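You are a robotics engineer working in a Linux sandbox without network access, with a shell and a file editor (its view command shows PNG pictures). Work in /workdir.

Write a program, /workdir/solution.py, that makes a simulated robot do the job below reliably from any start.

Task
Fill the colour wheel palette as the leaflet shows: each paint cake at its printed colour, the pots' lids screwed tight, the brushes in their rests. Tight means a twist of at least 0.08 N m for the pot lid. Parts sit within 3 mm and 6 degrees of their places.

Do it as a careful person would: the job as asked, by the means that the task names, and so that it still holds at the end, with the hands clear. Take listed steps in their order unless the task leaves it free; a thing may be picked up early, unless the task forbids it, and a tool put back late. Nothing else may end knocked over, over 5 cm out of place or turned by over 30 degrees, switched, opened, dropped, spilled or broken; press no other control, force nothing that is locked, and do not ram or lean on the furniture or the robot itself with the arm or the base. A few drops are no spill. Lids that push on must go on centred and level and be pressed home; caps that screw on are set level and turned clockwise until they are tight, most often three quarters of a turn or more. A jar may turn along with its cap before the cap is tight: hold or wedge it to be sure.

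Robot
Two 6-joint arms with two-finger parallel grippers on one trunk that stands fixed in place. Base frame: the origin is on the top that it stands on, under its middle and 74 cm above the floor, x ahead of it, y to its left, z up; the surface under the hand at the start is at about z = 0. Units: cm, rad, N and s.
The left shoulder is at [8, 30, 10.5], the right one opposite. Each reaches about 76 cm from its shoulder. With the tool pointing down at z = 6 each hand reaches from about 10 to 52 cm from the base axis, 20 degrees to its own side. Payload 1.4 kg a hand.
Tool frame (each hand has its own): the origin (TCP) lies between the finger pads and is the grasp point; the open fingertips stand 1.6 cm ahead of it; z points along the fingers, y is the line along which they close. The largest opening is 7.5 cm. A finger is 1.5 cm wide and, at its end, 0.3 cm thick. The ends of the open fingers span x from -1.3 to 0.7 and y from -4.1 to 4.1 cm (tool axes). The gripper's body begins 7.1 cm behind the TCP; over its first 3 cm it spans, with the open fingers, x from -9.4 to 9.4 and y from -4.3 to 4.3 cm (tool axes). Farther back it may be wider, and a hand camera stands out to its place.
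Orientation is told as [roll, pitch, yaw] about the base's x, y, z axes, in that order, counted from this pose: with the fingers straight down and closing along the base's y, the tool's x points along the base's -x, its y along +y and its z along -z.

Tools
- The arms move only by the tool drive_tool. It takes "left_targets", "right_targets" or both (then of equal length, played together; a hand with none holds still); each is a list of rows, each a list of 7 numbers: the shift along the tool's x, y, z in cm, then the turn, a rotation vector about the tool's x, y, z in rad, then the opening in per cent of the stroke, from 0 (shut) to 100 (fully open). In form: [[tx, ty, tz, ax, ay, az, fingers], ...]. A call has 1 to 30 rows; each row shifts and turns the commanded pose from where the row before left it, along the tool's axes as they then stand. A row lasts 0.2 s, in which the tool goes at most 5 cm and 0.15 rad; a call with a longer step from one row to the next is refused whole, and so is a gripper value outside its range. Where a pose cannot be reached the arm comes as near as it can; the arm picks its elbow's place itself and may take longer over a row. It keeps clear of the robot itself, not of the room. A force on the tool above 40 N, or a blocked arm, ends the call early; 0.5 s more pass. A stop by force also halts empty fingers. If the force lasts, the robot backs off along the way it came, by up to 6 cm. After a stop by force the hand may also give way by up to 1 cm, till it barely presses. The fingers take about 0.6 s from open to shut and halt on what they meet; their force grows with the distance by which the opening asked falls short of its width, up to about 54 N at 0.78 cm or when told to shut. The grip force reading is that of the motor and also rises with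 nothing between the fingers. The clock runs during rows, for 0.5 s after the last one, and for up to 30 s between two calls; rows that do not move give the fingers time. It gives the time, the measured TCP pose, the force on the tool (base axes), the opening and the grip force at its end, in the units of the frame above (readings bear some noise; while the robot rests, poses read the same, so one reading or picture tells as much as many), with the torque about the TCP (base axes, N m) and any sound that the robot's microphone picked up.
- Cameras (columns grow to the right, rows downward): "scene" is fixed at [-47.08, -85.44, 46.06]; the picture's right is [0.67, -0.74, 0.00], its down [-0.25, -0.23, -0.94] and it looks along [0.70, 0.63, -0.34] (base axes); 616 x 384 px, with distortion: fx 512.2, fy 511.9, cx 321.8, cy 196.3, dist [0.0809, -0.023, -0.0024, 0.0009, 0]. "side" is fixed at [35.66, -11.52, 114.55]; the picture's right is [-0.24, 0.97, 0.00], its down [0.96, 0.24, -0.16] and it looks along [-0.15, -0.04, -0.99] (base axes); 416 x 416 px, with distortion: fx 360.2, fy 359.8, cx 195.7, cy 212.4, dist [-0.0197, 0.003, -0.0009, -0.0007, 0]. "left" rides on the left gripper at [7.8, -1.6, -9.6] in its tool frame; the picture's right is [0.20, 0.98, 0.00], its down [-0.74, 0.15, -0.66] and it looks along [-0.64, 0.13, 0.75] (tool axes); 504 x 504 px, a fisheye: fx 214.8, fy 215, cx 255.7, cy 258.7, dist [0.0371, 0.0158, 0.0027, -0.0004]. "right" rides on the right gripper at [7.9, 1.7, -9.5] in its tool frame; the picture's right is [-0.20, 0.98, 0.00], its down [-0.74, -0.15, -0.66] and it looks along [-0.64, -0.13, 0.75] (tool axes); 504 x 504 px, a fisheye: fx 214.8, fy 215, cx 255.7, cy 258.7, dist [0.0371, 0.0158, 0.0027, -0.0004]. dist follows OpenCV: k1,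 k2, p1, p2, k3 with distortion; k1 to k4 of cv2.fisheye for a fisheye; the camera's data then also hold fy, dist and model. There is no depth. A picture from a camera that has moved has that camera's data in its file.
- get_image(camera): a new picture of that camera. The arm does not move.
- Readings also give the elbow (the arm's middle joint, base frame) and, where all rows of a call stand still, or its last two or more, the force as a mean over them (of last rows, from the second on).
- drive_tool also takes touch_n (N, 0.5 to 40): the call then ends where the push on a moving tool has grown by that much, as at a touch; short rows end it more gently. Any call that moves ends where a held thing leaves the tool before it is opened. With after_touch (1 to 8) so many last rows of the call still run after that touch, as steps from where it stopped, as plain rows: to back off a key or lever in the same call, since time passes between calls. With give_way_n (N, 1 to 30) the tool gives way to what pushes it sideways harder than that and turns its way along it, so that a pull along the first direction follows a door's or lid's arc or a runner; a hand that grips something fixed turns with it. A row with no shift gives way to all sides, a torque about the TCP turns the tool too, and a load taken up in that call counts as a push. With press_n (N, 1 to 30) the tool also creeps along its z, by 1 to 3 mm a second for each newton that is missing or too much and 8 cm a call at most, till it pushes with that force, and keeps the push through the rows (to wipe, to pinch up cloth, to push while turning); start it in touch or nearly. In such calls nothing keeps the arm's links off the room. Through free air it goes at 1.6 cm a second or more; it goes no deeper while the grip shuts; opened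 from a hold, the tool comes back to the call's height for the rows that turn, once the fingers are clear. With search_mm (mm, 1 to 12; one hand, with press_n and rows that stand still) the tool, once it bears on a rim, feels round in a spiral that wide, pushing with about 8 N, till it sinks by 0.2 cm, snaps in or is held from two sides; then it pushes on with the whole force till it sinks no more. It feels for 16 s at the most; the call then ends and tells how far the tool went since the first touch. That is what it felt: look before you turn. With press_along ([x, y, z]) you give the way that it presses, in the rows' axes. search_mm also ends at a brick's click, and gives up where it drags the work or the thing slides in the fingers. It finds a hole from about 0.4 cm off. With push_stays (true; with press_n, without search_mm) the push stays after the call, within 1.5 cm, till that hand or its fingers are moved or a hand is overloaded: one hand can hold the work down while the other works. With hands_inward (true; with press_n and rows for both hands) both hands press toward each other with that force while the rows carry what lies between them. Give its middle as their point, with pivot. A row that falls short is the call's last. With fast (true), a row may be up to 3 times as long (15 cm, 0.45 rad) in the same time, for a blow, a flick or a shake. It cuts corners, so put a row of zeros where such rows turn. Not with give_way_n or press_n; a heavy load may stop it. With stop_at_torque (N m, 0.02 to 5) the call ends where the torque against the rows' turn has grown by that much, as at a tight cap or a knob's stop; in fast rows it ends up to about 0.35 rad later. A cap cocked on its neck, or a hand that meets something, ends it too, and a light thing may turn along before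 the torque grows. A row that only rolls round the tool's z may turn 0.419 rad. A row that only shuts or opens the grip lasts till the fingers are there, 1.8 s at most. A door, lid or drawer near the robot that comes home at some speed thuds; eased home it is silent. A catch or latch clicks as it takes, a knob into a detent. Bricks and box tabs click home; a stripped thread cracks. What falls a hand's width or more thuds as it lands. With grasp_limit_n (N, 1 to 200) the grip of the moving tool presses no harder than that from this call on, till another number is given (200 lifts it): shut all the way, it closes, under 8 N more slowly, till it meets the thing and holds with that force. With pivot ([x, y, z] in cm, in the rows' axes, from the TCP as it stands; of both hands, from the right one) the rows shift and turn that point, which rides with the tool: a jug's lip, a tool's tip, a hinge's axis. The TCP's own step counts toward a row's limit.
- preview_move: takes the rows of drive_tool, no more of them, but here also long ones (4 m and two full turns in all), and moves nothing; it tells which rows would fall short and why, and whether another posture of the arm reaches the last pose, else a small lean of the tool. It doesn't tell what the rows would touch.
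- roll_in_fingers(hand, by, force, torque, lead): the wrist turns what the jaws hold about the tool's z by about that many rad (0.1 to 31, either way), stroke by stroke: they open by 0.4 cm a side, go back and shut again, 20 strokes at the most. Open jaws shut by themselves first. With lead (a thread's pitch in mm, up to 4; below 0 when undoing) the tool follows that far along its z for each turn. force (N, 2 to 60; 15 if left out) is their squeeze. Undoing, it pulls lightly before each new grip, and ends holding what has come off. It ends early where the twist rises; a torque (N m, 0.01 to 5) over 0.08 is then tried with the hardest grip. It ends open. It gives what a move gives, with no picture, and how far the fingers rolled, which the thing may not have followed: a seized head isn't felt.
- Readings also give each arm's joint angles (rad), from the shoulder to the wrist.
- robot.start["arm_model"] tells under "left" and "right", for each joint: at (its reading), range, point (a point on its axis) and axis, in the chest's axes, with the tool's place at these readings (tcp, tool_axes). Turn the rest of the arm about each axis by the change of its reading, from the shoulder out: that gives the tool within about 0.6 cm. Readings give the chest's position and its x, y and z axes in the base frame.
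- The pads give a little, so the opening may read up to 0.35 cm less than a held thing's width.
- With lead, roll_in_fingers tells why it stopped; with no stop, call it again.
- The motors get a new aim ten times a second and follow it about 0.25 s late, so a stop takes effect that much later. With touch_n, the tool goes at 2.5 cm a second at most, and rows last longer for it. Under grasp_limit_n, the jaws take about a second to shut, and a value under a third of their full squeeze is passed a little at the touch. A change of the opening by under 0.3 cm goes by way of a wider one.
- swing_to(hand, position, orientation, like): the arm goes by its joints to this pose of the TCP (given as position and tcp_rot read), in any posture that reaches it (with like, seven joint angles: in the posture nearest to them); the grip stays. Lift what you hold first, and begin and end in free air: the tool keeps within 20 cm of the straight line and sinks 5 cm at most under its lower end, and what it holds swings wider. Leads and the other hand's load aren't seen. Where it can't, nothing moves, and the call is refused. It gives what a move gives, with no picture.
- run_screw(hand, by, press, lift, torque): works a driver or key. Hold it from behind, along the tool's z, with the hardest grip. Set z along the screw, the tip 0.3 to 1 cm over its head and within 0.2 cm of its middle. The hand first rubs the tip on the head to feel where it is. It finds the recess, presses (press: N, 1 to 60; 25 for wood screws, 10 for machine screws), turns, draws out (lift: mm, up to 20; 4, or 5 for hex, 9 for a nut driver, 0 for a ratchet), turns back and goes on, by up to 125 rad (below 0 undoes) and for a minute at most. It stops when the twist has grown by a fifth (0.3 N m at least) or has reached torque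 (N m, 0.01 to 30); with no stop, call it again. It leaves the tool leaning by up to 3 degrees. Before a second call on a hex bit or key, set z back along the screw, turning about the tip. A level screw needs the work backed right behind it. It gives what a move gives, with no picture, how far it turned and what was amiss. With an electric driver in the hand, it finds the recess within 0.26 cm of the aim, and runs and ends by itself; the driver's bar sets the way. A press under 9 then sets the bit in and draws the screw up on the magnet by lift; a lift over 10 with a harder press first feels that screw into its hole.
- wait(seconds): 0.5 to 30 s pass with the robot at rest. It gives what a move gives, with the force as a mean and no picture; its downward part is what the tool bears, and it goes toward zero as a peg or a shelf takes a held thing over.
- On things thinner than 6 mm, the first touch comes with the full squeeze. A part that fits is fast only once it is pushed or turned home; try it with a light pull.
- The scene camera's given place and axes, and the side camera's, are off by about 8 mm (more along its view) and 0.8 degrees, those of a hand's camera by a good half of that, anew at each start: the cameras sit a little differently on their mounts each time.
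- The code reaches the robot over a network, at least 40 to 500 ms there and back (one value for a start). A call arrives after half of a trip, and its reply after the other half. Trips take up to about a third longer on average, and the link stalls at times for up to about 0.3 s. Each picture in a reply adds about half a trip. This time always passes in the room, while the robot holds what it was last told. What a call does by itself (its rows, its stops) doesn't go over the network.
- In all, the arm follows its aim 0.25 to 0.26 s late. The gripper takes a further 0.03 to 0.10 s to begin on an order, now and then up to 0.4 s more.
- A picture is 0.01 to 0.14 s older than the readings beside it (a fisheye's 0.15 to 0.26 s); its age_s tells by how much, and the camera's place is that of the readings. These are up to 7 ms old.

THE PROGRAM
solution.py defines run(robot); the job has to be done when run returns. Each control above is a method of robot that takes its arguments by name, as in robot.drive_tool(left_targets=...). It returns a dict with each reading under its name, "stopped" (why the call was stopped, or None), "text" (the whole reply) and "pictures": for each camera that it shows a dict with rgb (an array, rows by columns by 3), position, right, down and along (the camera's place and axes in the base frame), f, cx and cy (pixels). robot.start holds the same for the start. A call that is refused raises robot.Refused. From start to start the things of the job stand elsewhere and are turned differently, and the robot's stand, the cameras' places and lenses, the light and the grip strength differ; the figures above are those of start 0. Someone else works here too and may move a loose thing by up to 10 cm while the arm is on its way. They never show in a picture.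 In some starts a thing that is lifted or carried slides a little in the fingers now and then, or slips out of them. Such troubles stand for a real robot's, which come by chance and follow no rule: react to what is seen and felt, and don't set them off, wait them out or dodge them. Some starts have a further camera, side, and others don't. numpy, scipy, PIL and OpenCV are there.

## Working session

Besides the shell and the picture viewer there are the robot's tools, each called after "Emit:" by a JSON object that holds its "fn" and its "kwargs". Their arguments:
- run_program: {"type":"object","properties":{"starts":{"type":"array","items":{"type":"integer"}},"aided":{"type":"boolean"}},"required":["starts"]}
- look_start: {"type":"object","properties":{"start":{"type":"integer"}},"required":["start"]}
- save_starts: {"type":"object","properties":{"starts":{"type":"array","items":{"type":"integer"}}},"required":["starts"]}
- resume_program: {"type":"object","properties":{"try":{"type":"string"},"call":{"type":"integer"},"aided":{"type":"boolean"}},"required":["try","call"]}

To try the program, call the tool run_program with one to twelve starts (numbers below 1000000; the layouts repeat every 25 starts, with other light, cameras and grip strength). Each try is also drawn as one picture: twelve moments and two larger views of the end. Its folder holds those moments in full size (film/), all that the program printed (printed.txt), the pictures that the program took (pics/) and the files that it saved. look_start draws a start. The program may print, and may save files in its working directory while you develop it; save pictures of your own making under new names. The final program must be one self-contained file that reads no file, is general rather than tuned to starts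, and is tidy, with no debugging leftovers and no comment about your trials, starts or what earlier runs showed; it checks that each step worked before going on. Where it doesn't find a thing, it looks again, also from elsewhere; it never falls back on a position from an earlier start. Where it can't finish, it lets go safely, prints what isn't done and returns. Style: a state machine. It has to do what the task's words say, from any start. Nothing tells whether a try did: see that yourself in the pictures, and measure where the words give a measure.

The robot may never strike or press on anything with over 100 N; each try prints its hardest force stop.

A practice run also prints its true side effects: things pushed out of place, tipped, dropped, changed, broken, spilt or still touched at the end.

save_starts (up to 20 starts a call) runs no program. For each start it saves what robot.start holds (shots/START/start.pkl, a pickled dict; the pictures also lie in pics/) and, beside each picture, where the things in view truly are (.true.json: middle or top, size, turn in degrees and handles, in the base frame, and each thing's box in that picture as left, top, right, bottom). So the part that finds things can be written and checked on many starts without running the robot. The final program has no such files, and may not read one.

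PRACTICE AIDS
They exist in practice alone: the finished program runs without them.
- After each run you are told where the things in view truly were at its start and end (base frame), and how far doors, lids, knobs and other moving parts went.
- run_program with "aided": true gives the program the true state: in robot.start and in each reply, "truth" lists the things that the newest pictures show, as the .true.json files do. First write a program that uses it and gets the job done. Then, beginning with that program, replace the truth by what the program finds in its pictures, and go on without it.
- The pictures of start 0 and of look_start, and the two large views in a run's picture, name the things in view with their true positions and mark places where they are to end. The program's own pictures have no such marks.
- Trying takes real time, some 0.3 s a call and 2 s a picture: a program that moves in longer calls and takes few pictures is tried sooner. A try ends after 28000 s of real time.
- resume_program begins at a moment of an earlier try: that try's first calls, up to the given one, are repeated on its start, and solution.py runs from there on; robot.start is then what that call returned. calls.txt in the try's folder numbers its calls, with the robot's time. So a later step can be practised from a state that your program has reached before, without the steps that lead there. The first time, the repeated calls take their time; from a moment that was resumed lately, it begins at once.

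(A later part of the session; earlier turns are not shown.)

```bash
cd /workdir && cat src/m_job.py
```

```text
# ------------------------------------------------------------------ the job

GRIP_FORCE, LID_FORCE = 38.0, 28.0
TIGHT_TWIST, THREAD_TURN, THREAD_DEPTH = 0.25, 3 * math.pi, 0.45
MOST_SETBACKS, MOST_TROUBLES, MOST_STEPS, MOST_LOOKS = 14, 90, 1200, 24


class Job:
    """A state machine: each state does one step, checks it and gives the next state."""

    def __init__(self, robot):
        self.robot = robot
        self.arms = {side: Arm(robot, side) for side in SIDES}
        self.outlooks = {side: outlooks(side) for side in SIDES}
        self.scene = Scene()
        self.arm = self.arms["right"]
        self.views, self.sightings, self.moves = [], [], []
        self.part = self.spot = self.move = self.palette = self.points = self.unseen = self.stage = None
        self.looks = self.troubles = self.steps = 0

    def run(self):
        state = self.find_palette
        while state is not None and self.troubles < MOST_TROUBLES + 10:
            self.steps += 1
            try:
                state = state()
            except (Setback, self.robot.Refused) as trouble:
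                print("%s: %s" % (self.part.name if self.part else "looking round", trouble))
                self.troubles += 1 if self.part else 6
                if self.part:
                    self.part.setbacks += 1
                state = self.recover
        undone = [part.name for part in self.scene.parts if not part.seated]
        print("not done: " + ", ".join(undone) if undone else "the palette is filled")

    def worn_out(self):
        return self.troubles >= MOST_TROUBLES or self.steps >= MOST_STEPS

    # -- helpers

    def other(self, arm):
        return next(other for other in self.arms.values() if other is not arm)

    def obstacles(self, arm, without=None, more=()):
        """What the arm has to keep clear of; an arm that is not at work is taken as parked."""
        other = self.other(arm)
        joints = other.joints if arm is self.arm else self.parking(other)
        return Solids(self.scene.furniture() + KEEP_OUTS + self.scene.things(without)
                      + other.body().solids(joints) + list(more))

    def parking(self, arm):
        outward = -SIDES[arm.side]
        postures = np.array([solve_joints(pose(about(2, swing) @ (17.0, 0, 14.0), about(2, swing) @ TOOL_DOWN))
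                             for swing in outward * np.array([1.0, 0.7, 0.4, 0.1, -0.2, -0.5])])
        gaps = arm.body().clearance(postures, Solids(self.scene.furniture()[len(FIXTURES):]))
        return postures[np.argmax(np.minimum(gaps, 1.5))]

    def use(self, arm):
        """Put an arm to work, with the other one parked."""
        if arm is not self.arm:
            self.go(self.parking(self.arm))
            self.arm = arm

    def go(self, joints):
        self.arm.travel(joints, self.obstacles(self.arm))

    def look_from(self, arm, joints):
        self.use(arm)
        arm.open_to(FULL_OPENING)
        self.go(joints)
        return arm.look()

    def clear_outlooks(self, arm):
        joints = self.outlooks[arm.side]
        return joints[Body(arm.linkage, FULL_OPENING).clearance(joints, self.obstacles(arm, more=[LOW_THINGS])) > 1.8]

    def arm_solids(self):
        other = self.other(self.arm)
        return other.body().solids(other.joints) + self.arm.body().solids(self.arm.joints)[:len(Body.UPPER)]

    def observe(self, view):
        """Note the loose parts in a picture, and which bits of the table it shows well."""
        self.scene.observe(view, self.arm_solids())
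        hiding = Solids(self.scene.furniture() + self.arm_solids())
        shown = view.shows(self.points, 0.8) & ~hiding.hide(view.eye, self.points)
        self.unseen[shown] *= np.interp(grain(view.eye, self.points[shown]), (0.1, 0.15, 0.2), (0.02, 0.1, 1.0))

    def see_palette(self, view, load=()):
        """The palette's pose as this very picture shows it."""
        def blockers(place):
            return Solids(self.scene.seated(palette=place) + self.scene.furniture()[:len(FIXTURES)] + list(load))

        fit = follow_palette(view, self.scene.palette, blockers(self.scene.palette))
        if fit is None:
            raise Setback("the palette is not to be made out")
        if norm(between(self.scene.palette, fit.place)[:3]) > 0.5:
            fit = fit_shape(view, PALETTE, fit.place, PALETTE_SLACK, blockers(fit.place), 3.0)
        self.scene.palette = level(fit.place, 0.0)
        return fit.place

    # -- states: getting to know the table

    def find_palette(self):
        self.stage = self.find_palette
        for radius, pitch in ((24.0, 0.2), (19.0, 0.05), (25.0, 0.45)):
            for swing in (0.5, 0.15, 0.85, -0.3):
                tool = pose(about(2, swing) @ (radius, 0, 15.0), about(2, swing) @ about(1, -pitch) @ TOOL_DOWN)
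                self.views.append(self.look_from(self.arm, solve_joints(tool)))
                fit = search_palette(self.views[-1])
                if fit is not None:
                    self.scene.palette = level(fit.place, 0.0)
                    return self.calibrate
        raise Setback("the palette is nowhere to be seen")

    def calibrate(self):
        """Learn one arm's errors from pictures of the palette in several postures."""
        self.stage = self.calibrate
        arm = self.arms["left" if self.sightings else "right"]
        joints = self.clear_outlooks(arm)
        points = carry(self.scene.palette, PALETTE.lines[::12, 0])
        seen = (sharpness(arm.linkage, joints, points) < 0.2).mean(1)
        joints = joints[np.argsort(-seen)[:min(150, max(30, (seen > 0.6).sum()))]]
        tried, fits = [], []
        while len(fits) < 5:
            if len(tried) > 14:
                raise Setback("the %s camera does not make out the palette" % arm.side)
            apart = norm((joints[:, None] - np.array(tried or [arm.joints])) * (1, 1, 1, 1, 1, 0.4)).min(1)
            tried.append(joints[np.argmax(apart * bool(tried) - 0.25 * abs(joints - arm.joints).max(1))])
            self.views.append(self.look_from(arm, tried[-1]))
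            fit = follow_palette(self.views[-1], self.scene.palette)
            if fit is not None:
                fits.append((self.views[-1], fit.place))
        self.sightings += [Sighting(view, place) for view, place in fits]
        arm.linkage.lens = find_lens([view for view, _ in fits], arm.linkage.lens)
        linkages = {side: arm.linkage for side, arm in self.arms.items()}
        _, self.scene.palette = explain(linkages, self.sightings, self.scene.palette, self.moves)
        for view in self.views:
            view.aim(linkages[view.side])
        return self.find_leaflet if arm.side == "right" else self.take_stock

    def find_leaflet(self):
        """Find the leaflet, which the arms must not touch."""
        self.stage = self.find_leaflet
        for farthest in (4.0, 14.0, 14.0, 14.0):
            self.scene.leaflet = search_leaflet(self.views, self.scene.palette, farthest)
            if self.scene.leaflet is not None:
                break
            joints = self.clear_outlooks(self.arm)
            points = carry(behind_palette(self.scene.palette) @ flat(0, 5.0), LEAFLET.lines[::6, 0]) * (1, 1, 0.3)
            seen = (sharpness(self.arm.linkage, joints, points) < 0.35).mean(1)
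            fresh = np.min([norm(joints - view.joints) for view in self.views], 0) > 0.5
            self.views.append(self.look_from(self.arm, joints[np.argmax(seen * fresh)]))
        return self.calibrate

    def take_stock(self):
        self.stage = self.choose_part
        self.points = self.scene.table_points()
        self.unseen = np.exp(-(norm(self.points - self.scene.palette[:3, 3]) / 40.0) ** 2)
        self.unseen[carry(inv(self.scene.wall()), self.points)[:, 1] < -84] *= 0.02
        for view in self.views:
            self.observe(view)
        return self.choose_part

    def search(self):
        """Take one more look at the table, where least has been seen of it."""
        self.looks += 1
        choices = []
        for arm in self.arms.values():
            joints = self.clear_outlooks(arm)
            seen = np.interp(sharpness(arm.linkage, joints, self.points), (0.1, 0.15, 0.18), (1.0, 0.7, 0.0))
            gains = seen @ self.unseen / (3 + abs(joints - arm.joints).max(1)) * (1.0 if arm is self.arm else 0.4)
            choices.append((gains.max(), arm, joints[gains.argmax()], seen[gains.argmax()]))
        _, arm, joints, seen = max(choices, key=lambda choice: choice[0])
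        self.unseen *= 1 - 0.6 * seen
        self.observe(self.look_from(arm, joints))
        return self.choose_part

    def miss_near(self, point):
        """Something is not where it was: the table round there has to be looked over again."""
        self.unseen = np.maximum(self.unseen, 3 * np.exp(-(norm(self.points - point) / 13.0) ** 2))
        self.looks = min(self.looks, 12)

    # -- states: one part after another

    def choose_part(self):
        self.part = None
        if self.worn_out():
            return self.finish
        due = [part for part in self.scene.parts if not part.seated and part.setbacks < MOST_SETBACKS]
        found = self.scene.whereabouts()
        if any(part not in found for part in due) and self.looks < MOST_LOOKS:
            return self.search
        due = [part for part in due if part in found and (part.under is None or part.under.seated)]
        if not due:
            return self.inspect
        self.part = due[0]
        twins = [found[part] for part in found if part.name == self.part.name]
        plans = [(plan_move(self.scene, [Hand(arm, spot.kind, self.obstacles(arm, spot)) for arm in self.arms.values()],
                            self.part, spot, self.arm), spot) for spot in [s for s in twins if s.fallen] or twins]
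        self.move, self.spot = min(plans, key=lambda plan: plan[0].cost)
        if self.move.cost == np.inf:
            self.part.setbacks += 4
            raise Setback("no hand can take it to its place")
        return self.reach

    def reach(self):
        """Hover over the part and see exactly where it lies."""
        arm, move, spot = self.move.arm, self.move, self.spot
        self.use(arm)
        arm.open_to(move.width + PICK_ROOM)
        self.go(arm.linkage.joints(shifted(move.source @ move.grip, hover_for_pick(spot.kind) * UP)))
        view = arm.look()
        self.observe(view)
        turned = spot.place @ spot.kind.turns
        place = turned[norm((turned - move.source)[:, :3, :3]).sum(1).argmin()]
        if spot.fallen:
            fit = fit_fallen(view, spot.kind, spread_round(place, x=(1.2, 0.2), y=(1.2, 0.2), z=(0.6, 0.3)),
                             Solids(self.scene.things(spot)))
        else:
            fit = refit(view, spot.kind, place, Solids(self.scene.things(spot)[len(BRUSH_STAND.solids) * (spot.kind is BRUSH):]))
        if spot not in self.scene.spots or fit.share < 0.5:
            self.scene.spots = [other for other in self.scene.spots if other is not spot]
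            self.miss_near(spot.middle)
            raise Setback("it is no longer where it was seen")
        found = self.scene.whereabouts()
        if all(found[part] is not spot for part in found if part.name == self.part.name):
            return self.choose_part
        spot.place = fit.place if spot.fallen else level(fit.place, spot.place[2, 3])
        if norm(between(move.source, fit.place) * (1, 1, 0, 2, 2, 5)) > 1.5:
            return self.choose_part
        move.source = fit.place
        return self.grasp

    def grasp(self):
        arm, move, kind = self.arm, self.move, self.spot.kind
        tool = move.source @ move.grip
        above = arm.linkage.joints(shifted(tool, (hover_for_pick(kind) - 0.6) * UP))
        if arm.linkage.room(above) < 0:
            raise Setback("it is out of reach")
        arm.creep([above] + arm.line(above, (0.6 - hover_for_pick(kind)) * UP))
        arm.settle(tool @ Arm.TIPS, Arm.TIPS, 0.15)
        arm.shut(GRIP_FORCE)
        arm.kind, arm.width, arm.hold = kind, move.width, inv(move.grip)
        arm.hold[[0, 2], 3] = (inv(arm.tool) @ move.source)[[0, 2], 3]
        if not arm.holds():
            arm.kind = None
            arm.open_to(move.width + PICK_ROOM)
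            arm.drive(arm.still(2))
            raise Setback("the fingers did not get hold of it")
        self.scene.spots.remove(self.spot)
        self.scene.cleared.append(self.spot.middle)
        arm.rise(hover_for_pick(kind) - 0.6)
        return self.carry

    def carry(self):
        arm, move = self.arm, self.move
        if arm.holds():
            tool = self.scene.palette @ self.part.seat @ move.turn @ inv(arm.hold) if move.final else move.goal @ move.grip
            self.go(arm.linkage.joints(shifted(tool, hover_for_put(arm.kind) * UP)))
        if not arm.holds():
            raise Setback("it slipped out of the fingers")
        return self.align if move.final else self.set_down

    def rethink(self):
        """Choose anew how to put the part, as it now sits in the fingers; or put it aside for a better grip."""
        arm, move, part = self.arm, self.move, self.part
        hand = Hand(arm, arm.kind, self.obstacles(arm)).holding(move)
        costs = hand.seat_costs(self.scene.palette, part)[0]
        move.final = costs.min() < np.inf and part.setbacks % 5 < 4 and part.setbacks < MOST_SETBACKS and not self.worn_out()
        if move.final:
            move.grip, move.turn = inv(arm.hold), arm.kind.turns[costs.argmin()]
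            return self.carry
        places = free_places(self.scene, self.spot, [arm.tool[:3, 3], arm.linkage.base[:3, 3]], 16)
        for hand in (hand, Hand(arm, arm.kind, hand.solids)):
            costs = np.array([hand.put_costs(place) + 0.1 * k for k, place in enumerate(places)])
            if costs.min() < np.inf:
                k, grip, way = np.unravel_index(costs.argmin(), costs.shape)
                move.goal, move.grip = places[k] @ arm.kind.turns[way], hand.grips[grip]
                return self.carry
        return self.set_down

    def see_load(self, view):
        """See how the part sits in the fingers."""
        arm = self.arm
        frame = flat(0, 0, 0, self.move.way)
        slack = np.r_[abs(frame[:3, :3] @ (0.3, 0.04, 0.15)), abs(frame[:3, :3] @ (0.004, 0.06, 0.004))]
        fit = fit_shape(view, arm.kind.shape, view.tool @ arm.hold, slack, None, 5.0)
        if fit.share < 0.7:
            starts = spread_round(view.tool @ arm.hold @ frame, x=(1.2, 0.2), z=(0.9, 0.3), pitch=(0.45, 0.15))
            fit = max(fit, best_fit(view, arm.kind.shape, starts @ inv(frame), 2 * slack), key=lambda f: f.share)
        if fit.share < 0.45:
            raise Setback("it is not to be made out between the fingers")
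        arm.hold = inv(view.tool) @ fit.place
        return fit.place

    def align(self):
        """Bring the part just over its place, by pictures that show both."""
        arm, kind = self.arm, self.arm.kind
        for attempt in range(8):
            view = arm.look()
            place = self.see_load(view)
            self.palette = self.see_palette(view, kind.shape.solids_at(place))
            if (abs(between(inv(self.move.grip), arm.hold)) > (0.7, 0.7, 0.45, 0.2, 0.2, 0.2)).any():
                return self.rethink
            aside = about(2, 2.4 * self.part.misses)[:, 0] * (0.08 if self.part.misses > 1 else 0.0)
            over = shifted(self.palette @ self.part.seat @ self.move.turn, (kind.rim + 0.3) * UP + aside)
            joints = arm.linkage.joints(over @ inv(arm.hold))
            if arm.linkage.room(joints) < 0.02:
                raise Setback("its place is out of reach")
            over = shifted(over, -self.sinking(joints, 0.33)[1] * (1, 1, 0))
            off = between(over, place)
            if norm(off[:2]) > 2.0:
                return self.rethink
            miss = norm(off[:2]) + 0.6 * abs(off[5]) * kind.twist
            if miss < 0.085 + 0.01 * attempt and abs(off[2]) < 0.24 and norm(off[3:5]) < 0.05:
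                return self.insert
            if abs(off[2]) > 0.4 or norm(off[3:]) > 0.06:
                arm.creep([joints])
            arm.settle(over, arm.hold, 0.06, kind.twist)
        raise Setback("it does not come to rest over its place")

    def sinking(self, joints, depth):
        """Joints for lowering the held part by the shoulder alone, and the shift that the part makes."""
        linkage, shoulder = self.arm.linkage, np.eye(6)[1]
        rate = ((linkage.tool(joints + 0.01 * shoulder) - linkage.tool(joints)) @ self.arm.hold)[:3, 3] / 0.01
        return joints - shoulder * depth / rate[2], -rate * depth / rate[2]

    def insert(self):
        """Let the part down into its place, and feel whether it went in."""
        arm, kind = self.arm, self.arm.kind
        seat = self.palette @ self.part.seat

        def height():
            return (inv(seat) @ arm.tool @ arm.hold)[2, 3]

        for depth in (0.6, 0.9):
            arm.creep([self.sinking(arm.joints, height() - kind.rim + depth)[0]], 0.4, False)
            if height() < kind.rim - 0.4:
                break
        else:
            self.part.misses += 1
            raise Setback("it did not go into its place")
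        if kind is LID:
            return self.screw
        if height() > 0.3:
            arm.creep(arm.line(arm.joints, (seat - arm.tool @ arm.hold)[:3, 3] - 0.05 * UP), 0.4, False)
        return self.release

    def let_go(self):
        arm = self.arm
        kind, arm.kind = arm.kind, None
        arm.open_to(arm.opening + PUT_ROOM + 0.15)
        arm.drive(arm.still(2))
        arm.rise(hover_for_pick(kind))

    def release(self):
        self.let_go()
        return self.check

    def set_down(self):
        """Put the part on a free place of the table."""
        arm, kind = self.arm, self.arm.kind
        place = self.see_load(arm.look())
        goal = level(place, kind.floor)
        above = arm.linkage.joints(shifted(goal @ inv(arm.hold), 0.8 * UP))
        if arm.linkage.room(above) < 0:
            above = arm.joints
        drop = carry(arm.linkage.tool(above) @ arm.hold, kind.hull)[:, 2].min() + 0.15
        arm.creep([above] + arm.line(above, -drop * UP), 0.6, False)
        self.spot.place, self.spot.fallen = level(arm.tool @ arm.hold, kind.floor), kind is BRUSH
        self.scene.spots.append(self.spot)
        self.let_go()
        return self.choose_part

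    def check(self):
        """See that the part sits in its place; one that has caught on the rim is taken up again."""
        part, view = self.part, self.arm.look()
        palette = self.see_palette(view, part.kind.shape.solids_at(self.palette @ part.seat))
        seat = palette @ part.seat @ self.move.turn
        blockers = Solids(self.scene.seated(palette=palette) + PALETTE.solids_at(palette) * (part.kind is not BRUSH))
        fit = askew = fit_seated(view, part.kind, seat, blockers)
        if fit.share < 0.8:
            askew = fit_askew(view, part.kind, seat, blockers)
        off = between(seat, askew.place)
        self.verdict = (fit.share, fit.count, between(seat, fit.place), askew.share, off)
        apart = norm(off[3:5]) > 0.12 or norm(off[:3] * (1, 1, 0.8)) > 0.5
        if fit.share > 0.45 and not (apart and askew.share > fit.share + 0.12):
            part.seated = True
            for lid in self.scene.parts:
                if lid.under is part:
                    lid.seat[:2, 3] = (part.seat + inv(palette) @ fit.place)[:2, 3] / 2
            return self.choose_part
        if askew.share > 0.5:
            self.spot.place, self.spot.fallen = askew.place, True
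            self.scene.spots.append(self.spot)
        else:
            self.miss_near(seat[:3, 3])
        raise Setback("it does not sit in its place")

    def screw(self):
        """Turn the lid clockwise till it takes a firm twist at the end of its thread."""
        self.arm.shut(LID_FORCE)
        turned = self.turn_lid(-1, 2.2 * THREAD_TURN)
        if self.arm.twist < TIGHT_TWIST:
            raise Setback("it does not take the thread")
        if turned < 0.5 * THREAD_TURN:
            self.turn_lid(1, turned + 1.0)
            raise Setback("it jams on the thread")
        return self.release

    def turn_lid(self, way, most, step=0.1):
        """Turn the lid, stroke by stroke, till it is tight or has gone so far; gives how far it went."""
        arm, turned = self.arm, 0.0
        lid = flat(*(self.palette @ self.part.seat)[:3, 3], yaw_of(arm.tool @ arm.hold))

        def postures(steps):
            height = max(THREAD_DEPTH * (1 - turned / THREAD_TURN), 0.0) - 0.2
            return arm.linkage.joints(lid @ pose(height * UP, about(2, way * step * steps)) @ inv(arm.hold))

        def roll_to(goal, pace):
            for _ in range(4):
                here = way * wrapped(yaw_of(arm.tool @ arm.hold) - yaw_of(lid)) / step
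                try:
                    return arm.drive(arm.rows_through(list(postures(np.linspace(here, goal, math.ceil(abs(goal - here) / 2) + 2)[1:])), pace))
                except Setback:
                    continue

        around = postures(np.arange(-25, 26))
        gaps = Body(arm.linkage, LID.width + 2.0).clearance(np.nan_to_num(around), self.obstacles(arm))
        free = (arm.linkage.room(around) > 0.08) & (gaps > min(0.3, gaps[25] - 0.1))
        first, last = -np.r_[free[24::-1], False].argmin(), np.r_[free[26:], False].argmin()
        if last - first < 4:
            raise Setback("the hand has no room to turn it")
        at = 0
        while turned < most:
            if at == last:
                arm.open_to(LID.width + 2.0)
                arm.drive(arm.still(2))
                roll_to(first, 2.5)
                arm.shut(LID_FORCE)
                if not arm.holds():
                    raise Setback("it has come off the pot")
                at = first
            stride = min(6, last - at)
            at, turned = at + stride, turned + stride * step
            roll_to(at, 1.2)
            if way < 0 and arm.twist >= TIGHT_TWIST:
                break
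        return turned

    def recover(self):
        arm = self.arm
        arm.rise(1.0 if arm.holds() else 2.0)
        if arm.holds():
            return self.rethink
        if arm.kind is not None:
            self.miss_near(arm.tool[:3, 3])
            arm.kind = None
        return self.finish if self.worn_out() else self.stage

    def inspect(self):
        """Look over the whole palette once more."""
        arm = self.arm
        parts = [part for part in self.scene.parts if part.seated]
        tops = carry(self.scene.palette, [part.seat[:3, 3] + part.kind.height * UP for part in parts])
        wanted = np.ones(len(parts))
        for _ in range(3):
            joints = self.clear_outlooks(arm)
            seen = np.interp(sharpness(arm.linkage, joints, tops), (0.09, 0.15), (1.0, 0.0))
            best = np.argmax(seen @ wanted - 0.3 * abs(joints - arm.joints).max(1))
            wanted *= 1 - 0.8 * seen[best]
            self.see_palette(self.look_from(arm, joints[best]))
        return self.finish

    def finish(self):
        self.part, self.stage = None, self.finish
        self.arm.open_to(FULL_OPENING)
        self.go(self.parking(self.arm))
        return None


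def run(robot):
    Job(robot).run()
```

Emit:
{"fn": "run_program", "kwargs": {"starts": [100,101,102,103,104,105,106,107,108,111,119,120], "aided": true}}

```text
start 100: the program ran to its end; ended at 1498 s after 992 calls; force stops 0; side effects: none; picture: runs/016_start100/film.png
truly, at the start (base frame, cm): colour wheel palette middle [31.7, -18.6, 1.3], turned -88.0 degrees; yellow paint cake middle [44.3, 13.0, 0.9], turned 129.0 degrees; orange paint cake middle [29.4, 6.1, 0.9], turned -100.0 degrees; red paint cake middle [13.3, -38.4, 0.9], turned -7.0 degrees; pink paint cake middle [24.4, 23.9, 0.9], turned 141.0 degrees; purple paint cake middle [15.5, 21.6, 0.9], turned -1.0 degrees; blue paint cake middle [14.9, 11.1, 0.9], turned 111.0 degrees; teal paint cake middle [22.0, -45.0, 0.9], turned 97.0 degrees; green paint cake middle [13.3, -49.4, 0.9], turned 43.0 degrees; white paint cake middle [37.2, 2.8, 0.9], turned -62.0 degrees; black paint cake middle [37.4, 10.0, 0.9], turned 84.0 degrees; brown paint cake middle [23.0, 15.2, 0.9], turned -107.0 degrees; grey paint cake middle [10.5, -4.7, 0.9], turned -102.0 degrees; mixing dish middle [47.2, 4.7, 1.0], turned -122.0 degrees; water pot middle [31.4, -44.6, 2.5], turned -94.0 degrees; water pot middle [34.0, -51.2, 2.5], turned -87.0 degrees
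truly, at the end (base frame, cm): colour wheel palette middle [31.7, -18.6, 1.3], turned -88.0 degrees; yellow paint cake middle [40.9, -13.3, 2.1], turned 83.0 degrees; orange paint cake middle [38.9, -18.5, 2.1], turned -125.0 degrees; red paint cake middle [33.9, -20.7, 2.1], turned -17.0 degrees; pink paint cake middle [28.8, -18.7, 2.1], turned 50.0 degrees; purple paint cake middle [26.5, -13.8, 2.1], turned -70.0 degrees; blue paint cake middle [28.5, -8.6, 2.1], turned 75.0 degrees; teal paint cake middle [33.5, -6.4, 2.1], turned -178.0 degrees; green paint cake middle [38.7, -8.3, 2.1], turned 158.0 degrees; white paint cake middle [42.3, -4.5, 2.1], turned -161.0 degrees; black paint cake middle [42.7, -22.1, 2.1], turned 100.0 degrees; brown paint cake middle [25.2, -22.6, 2.1], turned 177.0 degrees; grey paint cake middle [24.8, -5.0, 2.1], turned 121.0 degrees; mixing dish middle [33.8, -13.5, 2.2], turned -135.0 degrees; water pot middle [42.0, -30.1, 3.7], turned 0.0 degrees; water pot middle [34.2, -30.3, 3.7], turned -90.0 degrees
red: it did not go into its place
red: it did not go into its place
red: it did not go into its place
red: it did not go into its place
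orange: it does not sit in its place
green: it does not sit in its place
teal: it does not sit in its place
blue: it does not sit in its place
blue: it does not sit in its place
grey: it does not sit in its place
grey: it did not go into its place
grey: it did not go into its place
grey: it did not go into its place
grey: it does not sit in its place
grey: it did not go into its place
grey: it does not sit in its place
grey: it did not go into its place
grey: it does not sit in its place
grey: the fingers did not get hold of it
grey: the fingers did not get hold of it
grey: the fingers did not get hold of it
grey: the fingers did not get hold of it
grey: the fingers did not get hold of it
white: it does not sit in its place
not done: grey
real 2708 cpu 205 calls 992 pics 216

start 101: the program ran to its end; ended at 1540 s after 1003 calls; force stops 0; side effects: none; picture: runs/016_start101/film.png
truly, at the start (base frame, cm): colour wheel palette middle [36.3, -18.8, 1.3], turned -89.0 degrees; yellow paint cake middle [34.5, 11.2, 0.9], turned -86.0 degrees; orange paint cake middle [19.2, 5.3, 0.9], turned 122.0 degrees; red paint cake middle [21.3, -46.8, 0.9], turned -77.0 degrees; pink paint cake middle [24.3, 21.6, 0.9], turned -64.0 degrees; purple paint cake middle [11.1, 11.4, 0.9], turned 12.0 degrees; blue paint cake middle [27.9, 2.5, 0.9], turned -66.0 degrees; teal paint cake middle [28.0, -52.4, 0.9], turned 78.0 degrees; green paint cake middle [15.1, -52.2, 0.9], turned -94.0 degrees; white paint cake middle [42.2, 8.9, 0.9], turned -101.0 degrees; black paint cake middle [45.1, 16.4, 0.9], turned -72.0 degrees; brown paint cake middle [23.3, 13.9, 0.9], turned -90.0 degrees; grey paint cake middle [12.3, -9.3, 0.9], turned 69.0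 degrees; mixing dish middle [57.1, 15.8, 1.0], turned 159.0 degrees; water pot middle [28.1, -44.4, 2.5], turned -77.0 degrees; water pot middle [12.7, -44.3, 2.5], turned -87.0 degrees
truly, at the end (base frame, cm): colour wheel palette middle [36.3, -18.9, 1.3], turned -89.0 degrees; yellow paint cake middle [45.6, -13.7, 2.1], turned -126.0 degrees; orange paint cake middle [43.6, -18.9, 2.1], turned 93.0 degrees; red paint cake middle [38.5, -21.0, 2.1], turned 5.0 degrees; pink paint cake middle [33.4, -18.9, 2.1], turned -116.0 degrees; purple paint cake middle [31.2, -13.9, 2.1], turned -80.0 degrees; blue paint cake middle [33.3, -8.8, 2.1], turned -75.0 degrees; teal paint cake middle [38.4, -6.7, 2.1], turned 81.0 degrees; green paint cake middle [43.5, -8.7, 2.1], turned -44.0 degrees; white paint cake middle [47.1, -4.9, 2.1], turned -117.0 degrees; black paint cake middle [47.3, -22.5, 2.1], turned -177.0 degrees; brown paint cake middle [29.8, -22.8, 2.1], turned -151.0 degrees; grey paint cake middle [29.5, -5.2, 2.1], turned 26.0 degrees; mixing dish middle [38.4, -13.8, 2.2], turned 117.0 degrees; water pot middle [46.5, -30.5, 3.7], turned 90.0 degrees; water pot middle [38.7, -30.7, 3.7], turned -90.0 degrees
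teal: it does not sit in its place
teal: the left arm fell short: stopped in row 5 (left hand): the held thing left the tool; the commanded pose is now the measured one
blue: it does not sit in its place
purple: it did not go into its place
purple: it did not go into its place
purple: it did not go into its place
purple: it did not go into its place
purple: it does not sit in its place
purple: the palette is not to be made out
black: it does not sit in its place
black: it did not go into its place
black: it did not go into its place
black: it did not go into its place
not done: teal
real 2828 cpu 240 calls 1003 pics 213

start 102: the program ran to its end; ended at 1689 s after 924 calls; force stops 0; side effects: wheel brush on the floor; picture: runs/016_start102/film.png
truly, at the start (base frame, cm): colour wheel palette middle [34.4, -18.4, 1.3], turned -43.0 degrees; yellow paint cake middle [19.6, 10.8, 0.9], turned -26.0 degrees; orange paint cake middle [15.9, -4.0, 0.9], turned -48.0 degrees; red paint cake middle [43.6, -42.9, 0.9], turned 143.0 degrees; pink paint cake middle [2.5, 16.5, 0.9], turned -139.0 degrees; purple paint cake middle [-10.8, 1.7, 0.9], turned 10.0 degrees; blue paint cake middle [6.9, -7.0, 0.9], turned 42.0 degrees; teal paint cake middle [39.0, -48.5, 0.9], turned -141.0 degrees; green paint cake middle [49.8, -59.4, 0.9], turned -120.0 degrees; white paint cake middle [19.8, 1.5, 0.9], turned -49.0 degrees; black paint cake middle [10.1, 14.5, 0.9], turned 28.0 degrees; brown paint cake middle [8.8, 2.9, 0.9], turned -63.0 degrees; grey paint cake middle [10.4, -12.6, 0.9], turned 164.0 degrees; mixing dish middle [-2.7, -14.8, 1.0], turned 177.0 degrees; water pot middle [50.7, -37.1, 2.5], turned -10.0 degrees; water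 pot middle [53.1, -47.9, 2.5], turned -59.0 degrees
truly, at the end (base frame, cm): colour wheel palette middle [34.4, -18.4, 1.3], turned -43.0 degrees; yellow paint cake middle [37.1, -8.1, 2.1], turned -79.0 degrees; orange paint cake middle [39.4, -13.1, 2.1], turned -100.0 degrees; red paint cake middle [37.4, -18.2, 2.1], turned -156.0 degrees; pink paint cake middle [32.5, -20.6, 2.1], turned 157.0 degrees; purple paint cake middle [27.4, -18.7, 2.1], turned 106.0 degrees; blue paint cake middle [25.0, -13.7, 2.1], turned 57.0 degrees; teal paint cake middle [26.9, -8.5, 2.1], turned -62.0 degrees; green paint cake middle [31.9, -6.2, 2.1], turned -71.0 degrees; white paint cake middle [31.7, -1.0, 2.1], turned 171.0 degrees; black paint cake middle [44.7, -12.9, 2.1], turned -73.0 degrees; brown paint cake middle [32.7, -25.8, 2.1], turned -93.0 degrees; grey paint cake middle [19.7, -13.9, 2.1], turned -168.0 degrees; mixing dish middle [32.2, -13.3, 2.2], turned 29.0 degrees; water pot middle [49.9, -19.1, 3.7], turned 46.0 degrees; water pot middle [44.6, -24.8, 3.7], turned -44.0 degrees
looking round: no clear way for the arm
pink: the place is out of reach
yellow: it does not sit in its place
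blue: it does not sit in its place
blue: the palette is not to be made out
blue: the palette is not to be made out
blue: the palette is not to be made out
blue: it does not sit in its place
blue: the palette is not to be made out
blue: the palette is not to be made out
blue: the palette is not to be made out
blue: the palette is not to be made out
blue: it does not sit in its place
blue: the palette is not to be made out
blue: the palette is not to be made out
purple: no clear way for the arm
purple: no clear way for the arm
white: it does not sit in its place
sponge: no hand can take it to its place
sponge: no hand can take it to its place
sponge: no hand can take it to its place
brush: the palette is not to be made out
brush: the palette is not to be made out
brush: the palette is not to be made out
brush: the palette is not to be made out
brush: it is no longer where it was seen
brush: the right arm fell short: stopped in row 7 (right hand): the held thing left the tool; the commanded pose is now the measured one
pot: it does not sit in its place
not done: sponge, brush
real 2917 cpu 313 calls 924 pics 203

start 103: the program ran to its end; ended at 1574 s after 945 calls; force stops 0; side effects: none; picture: runs/016_start103/film.png
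truly, at the start (base frame, cm): colour wheel palette middle [34.0, -23.0, 1.3], turned -90.0 degrees; yellow paint cake middle [47.5, 7.7, 0.9], turned -55.0 degrees; orange paint cake middle [27.7, 0.3, 0.9], turned 29.0 degrees; red paint cake middle [12.3, -40.7, 0.9], turned -58.0 degrees; pink paint cake middle [16.0, 18.3, 0.9], turned -9.0 degrees; purple paint cake middle [10.0, 1.0, 0.9], turned 67.0 degrees; blue paint cake middle [19.8, -0.5, 0.9], turned -150.0 degrees; teal paint cake middle [16.2, -48.9, 0.9], turned -60.0 degrees; green paint cake middle [19.3, -57.5, 0.9], turned 149.0 degrees; white paint cake middle [35.4, 1.5, 0.9], turned 175.0 degrees; black paint cake middle [32.9, 12.7, 0.9], turned -116.0 degrees; brown paint cake middle [25.3, 10.8, 0.9], turned -107.0 degrees; grey paint cake middle [7.6, -7.5, 0.9], turned 23.0 degrees; mixing dish middle [42.7, -1.2, 1.0], turned 94.0 degrees; water pot middle [31.3, -49.8, 2.5], turned 46.0 degrees; water pot middle [40.7, -55.9, 2.5], turned -77.0 degrees
truly, at the end (base frame, cm): colour wheel palette middle [34.0, -23.0, 1.3], turned -90.0 degrees; yellow paint cake middle [43.4, -18.0, 2.1], turned -62.0 degrees; orange paint cake middle [41.3, -23.1, 2.1], turned -9.0 degrees; red paint cake middle [36.2, -25.2, 2.1], turned -43.0 degrees; pink paint cake middle [31.2, -23.1, 2.1], turned -132.0 degrees; purple paint cake middle [29.0, -18.1, 2.1], turned 112.0 degrees; blue paint cake middle [31.1, -12.9, 2.1], turned -178.0 degrees; teal paint cake middle [36.2, -10.8, 2.1], turned 19.0 degrees; green paint cake middle [41.3, -12.9, 2.1], turned -129.0 degrees; white paint cake middle [45.0, -9.3, 2.1], turned 118.0 degrees; black paint cake middle [45.1, -26.8, 2.1], turned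 -30.0 degrees; brown paint cake middle [27.5, -26.8, 2.1], turned -165.0 degrees; grey paint cake middle [27.4, -9.3, 2.1], turned 55.0 degrees; mixing dish middle [36.2, -18.0, 2.2], turned 63.0 degrees; water pot middle [44.0, -34.8, 3.7], turned 180.0 degrees; water pot middle [36.2, -34.8, 3.7], turned 0.0 degrees
red: it does not sit in its place
yellow: it does not sit in its place
yellow: it does not sit in its place
green: it does not sit in its place
blue: it does not sit in its place
purple: it does not sit in its place
black: it does not sit in its place
black: the fingers did not get hold of it
black: it did not go into its place
black: it did not go into its place
black: it does not sit in its place
black: the fingers did not get hold of it
black: the fingers did not get hold of it
pot: it is no longer where it was seen
pot: the right arm fell short: stopped in row 1 (right hand): the held thing left the tool; the commanded pose is now the measured one
the palette is filled
real 2786 cpu 203 calls 945 pics 205

start 104: the program ran to its end; ended at 1518 s after 999 calls; force stops 0; side effects: none; picture: runs/016_start104/film.png
truly, at the start (base frame, cm): colour wheel palette middle [34.0, -18.0, 1.3], turned -90.0 degrees; yellow paint cake middle [37.8, 12.3, 0.9], turned -67.0 degrees; orange paint cake middle [28.0, 2.6, 0.9], turned 165.0 degrees; red paint cake middle [21.2, -42.8, 0.9], turned 100.0 degrees; pink paint cake middle [26.0, 28.2, 0.9], turned -146.0 degrees; purple paint cake middle [23.2, 21.5, 0.9], turned -72.0 degrees; blue paint cake middle [23.2, 9.6, 0.9], turned -100.0 degrees; teal paint cake middle [25.1, -51.9, 0.9], turned 64.0 degrees; green paint cake middle [25.8, -62.8, 0.9], turned 157.0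 degrees; white paint cake middle [39.2, 4.4, 0.9], turned -9.0 degrees; black paint cake middle [48.0, 22.9, 0.9], turned 43.0 degrees; brown paint cake middle [30.7, 13.1, 0.9], turned 69.0 degrees; grey paint cake middle [10.8, 3.0, 0.9], turned -165.0 degrees; mixing dish middle [14.0, 18.7, 1.0], turned 146.0 degrees; water pot middle [29.7, -42.8, 2.5], turned -93.0 degrees; water pot middle [35.3, -51.1, 2.5], turned -97.0 degrees
truly, at the end (base frame, cm): colour wheel palette middle [34.0, -18.0, 1.3], turned -90.0 degrees; yellow paint cake middle [43.4, -13.0, 2.1], turned -77.0 degrees; orange paint cake middle [41.3, -18.0, 2.1], turned 171.0 degrees; red paint cake middle [36.3, -20.2, 2.1], turned -161.0 degrees; pink paint cake middle [31.1, -18.1, 2.1], turned 119.0 degrees; purple paint cake middle [29.0, -13.0, 2.1], turned -149.0 degrees; blue paint cake middle [31.1, -7.9, 2.1], turned -49.0 degrees; teal paint cake middle [36.2, -5.8, 2.1], turned 85.0 degrees; green paint cake middle [41.4, -7.8, 2.1], turned -164.0 degrees; white paint cake middle [45.1, -4.2, 2.1], turned -94.0 degrees; black paint cake middle [45.0, -21.8, 2.1], turned 21.0 degrees; brown paint cake middle [27.4, -21.8, 2.1], turned 15.0 degrees; grey paint cake middle [27.4, -4.2, 2.1], turned 89.0 degrees; mixing dish middle [36.3, -13.0, 2.2], turned 22.0 degrees; water pot middle [44.1, -29.8, 3.7], turned 0.0 degrees; water pot middle [36.2, -29.8, 3.7], turned -91.0 degrees
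red: it does not sit in its place
yellow: it does not sit in its place
yellow: it does not sit in its place
yellow: it does not sit in its place
yellow: it does not sit in its place
teal: it does not sit in its place
blue: it does not sit in its place
blue: the palette is not to be made out
blue: the palette is not to be made out
blue: the palette is not to be made out
black: the palette is not to be made out
black: the palette is not to be made out
black: the palette is not to be made out
black: the palette is not to be made out
black: it does not sit in its place
white: it does not sit in its place
dish: the palette is not to be made out
dish: the palette is not to be made out
dish: the palette is not to be made out
dish: the palette is not to be made out
dish: it is no longer where it was seen
sponge: it did not go into its place
sponge: it did not go into its place
brush: it does not sit in its place
brush: no hand can take it to its place
brush: no hand can take it to its place
brush: no hand can take it to its place
brush: no hand can take it to its place
brush: no hand can take it to its place
brush: no hand can take it to its place
lid: the palette is not to be made out
not done: brush, brush
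real 2775 cpu 204 calls 999 pics 213

start 105: the program ran to its end; ended at 2145 s after 1419 calls; force stops 0; side effects: cake purple is still touched; picture: runs/016_start105/film.png
truly, at the start (base frame, cm): colour wheel palette middle [35.3, -11.1, 1.3], turned -91.0 degrees; yellow paint cake middle [37.6, 22.4, 0.9], turned 87.0 degrees; orange paint cake middle [28.1, 15.9, 0.9], turned -103.0 degrees; red paint cake middle [14.2, -22.6, 0.9], turned -74.0 degrees; pink paint cake middle [42.3, 40.0, 0.9], turned 112.0 degrees; purple paint cake middle [13.1, 21.8, 0.9], turned -130.0 degrees; blue paint cake middle [14.1, 12.5, 0.9], turned -71.0 degrees; teal paint cake middle [21.8, -43.9, 0.9], turned 86.0 degrees; green paint cake middle [11.7, -48.7, 0.9], turned 68.0 degrees; white paint cake middle [37.6, 10.5, 0.9], turned -56.0 degrees; black paint cake middle [43.2, 30.7, 0.9], turned -99.0 degrees; brown paint cake middle [20.2, 25.0, 0.9], turned -72.0 degrees; grey paint cake middle [15.5, 3.0, 0.9], turned -108.0 degrees; mixing dish middle [48.7, 16.8, 1.0], turned -96.0 degrees; water pot middle [29.9, -33.4, 2.5], turned -52.0 degrees; water pot middle [29.2, -46.5, 2.5], turned 115.0 degrees
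truly, at the end (base frame, cm): colour wheel palette middle [35.3, -11.1, 1.3], turned -91.0 degrees; yellow paint cake middle [44.8, -6.3, 2.1], turned 52.0 degrees; orange paint cake middle [42.7, -11.4, 2.1], turned -175.0 degrees; red paint cake middle [37.5, -13.4, 2.1], turned 41.0 degrees; pink paint cake middle [22.4, 12.3, 0.9], turned 118.0 degrees; purple paint cake middle [21.5, 22.7, 5.1], turned 160.0 degrees; blue paint cake middle [14.6, -8.8, 0.9], turned 82.0 degrees; teal paint cake middle [37.7, 1.0, 2.1], turned -174.0 degrees; green paint cake middle [42.8, -1.2, 2.1], turned 176.0 degrees; white paint cake middle [32.5, 2.8, 2.9], turned -79.0 degrees; black paint cake middle [46.2, -15.2, 2.1], turned -149.0 degrees; brown paint cake middle [28.7, -14.9, 2.1], turned -28.0 degrees; grey paint cake middle [28.9, 2.8, 2.1], turned -64.0 degrees; mixing dish middle [48.7, 16.8, 1.0], turned -96.0 degrees; water pot middle [29.9, -33.4, 2.5], turned -52.0 degrees; water pot middle [19.9, -50.2, 2.5], turned 113.0 degrees
e is not to be made out
grey: it did not go into its place
grey: the palette is not to be made out
grey: the palette is not to be made out
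grey: it is no longer where it was seen
grey: the left arm fell short: stopped in row 10 (left hand): the held thing left the tool; the commanded pose is now the measured one
brown: the palette is not to be made out
white: the palette is not to be made out
white: it is not to be made out between the fingers
white: it is not to be made out between the fingers
white: it is not to be made out between the fingers
white: it is not to be made out between the fingers
white: it is not to be made out between the fingers
white: it is not to be made out between the fingers
white: it is not to be made out between the fingers
white: it is not to be made out between the fingers
white: it is not to be made out between the fingers
white: it is not to be made out between the fingers
white: it is not to be made out between the fingers
white: it is not to be made out between the fingers
white: it is not to be made out between the fingers
white: it is not to be made out between the fingers
white: it is not to be made out between the fingers
white: it is not to be made out between the fingers
white: it is not to be made out between the fingers
white: it is not to be made out between the fingers
white: it is not to be made out between the fingers
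white: it is not to be made out between the fingers
white: it is not to be made out between the fingers
white: it is not to be made out between the fingers
white: it is not to be made out between the fingers
white: it is not to be made out between the fingers
white: it is not to be made out between the fingers
white: it is not to be made out between the fingers
white: it is not to be made out between the fingers
white: it is not to be made out between the fingers
white: it is not to be made out between the fingers
white: it is not to be made out between the fingers
white: it is not to be made out between the fingers
white: it is not to be made out between the fingers
white: it is not to be made out between the fingers
white: it is not to be made out between the fingers
white: it is not to be made out between the fingers
white: it is not to be made out between the fingers
white: it is not to be made out between the fingers
white: it is not to be made out between the fingers
not done: pink, blue, purple, grey, white, dish, sponge, brush, brush, pot, pot, lid, lid
real 3603 cpu 329 calls 1419 pics 324

start 106: the program ran to its end; ended at 1008 s after 718 calls; force stops 0; side effects: none; picture: runs/016_start106/film.png
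truly, at the start (base frame, cm): colour wheel palette middle [31.7, -24.6, 1.3], turned -91.0 degrees; yellow paint cake middle [45.0, 0.6, 0.9], turned -94.0 degrees; orange paint cake middle [26.5, -1.5, 0.9], turned 53.0 degrees; red paint cake middle [23.7, -49.1, 0.9], turned -155.0 degrees; pink paint cake middle [29.0, 12.1, 0.9], turned -93.0 degrees; purple paint cake middle [22.6, 13.8, 0.9], turned 141.0 degrees; blue paint cake middle [23.0, 5.6, 0.9], turned -81.0 degrees; teal paint cake middle [7.9, -54.1, 0.9], turned -172.0 degrees; green paint cake middle [15.5, -55.4, 0.9], turned -33.0 degrees; white paint cake middle [36.5, -1.6, 0.9], turned 150.0 degrees; black paint cake middle [49.2, 7.3, 0.9], turned -175.0 degrees; brown paint cake middle [37.6, 9.4, 0.9], turned -61.0 degrees; grey paint cake middle [4.8, -13.8, 0.9], turned -58.0 degrees; mixing dish middle [35.6, 17.5, 1.0], turned 4.0 degrees; water pot middle [31.1, -46.0, 2.5], turned -70.0 degrees; water pot middle [27.3, -56.4, 2.5], turned 146.0 degrees
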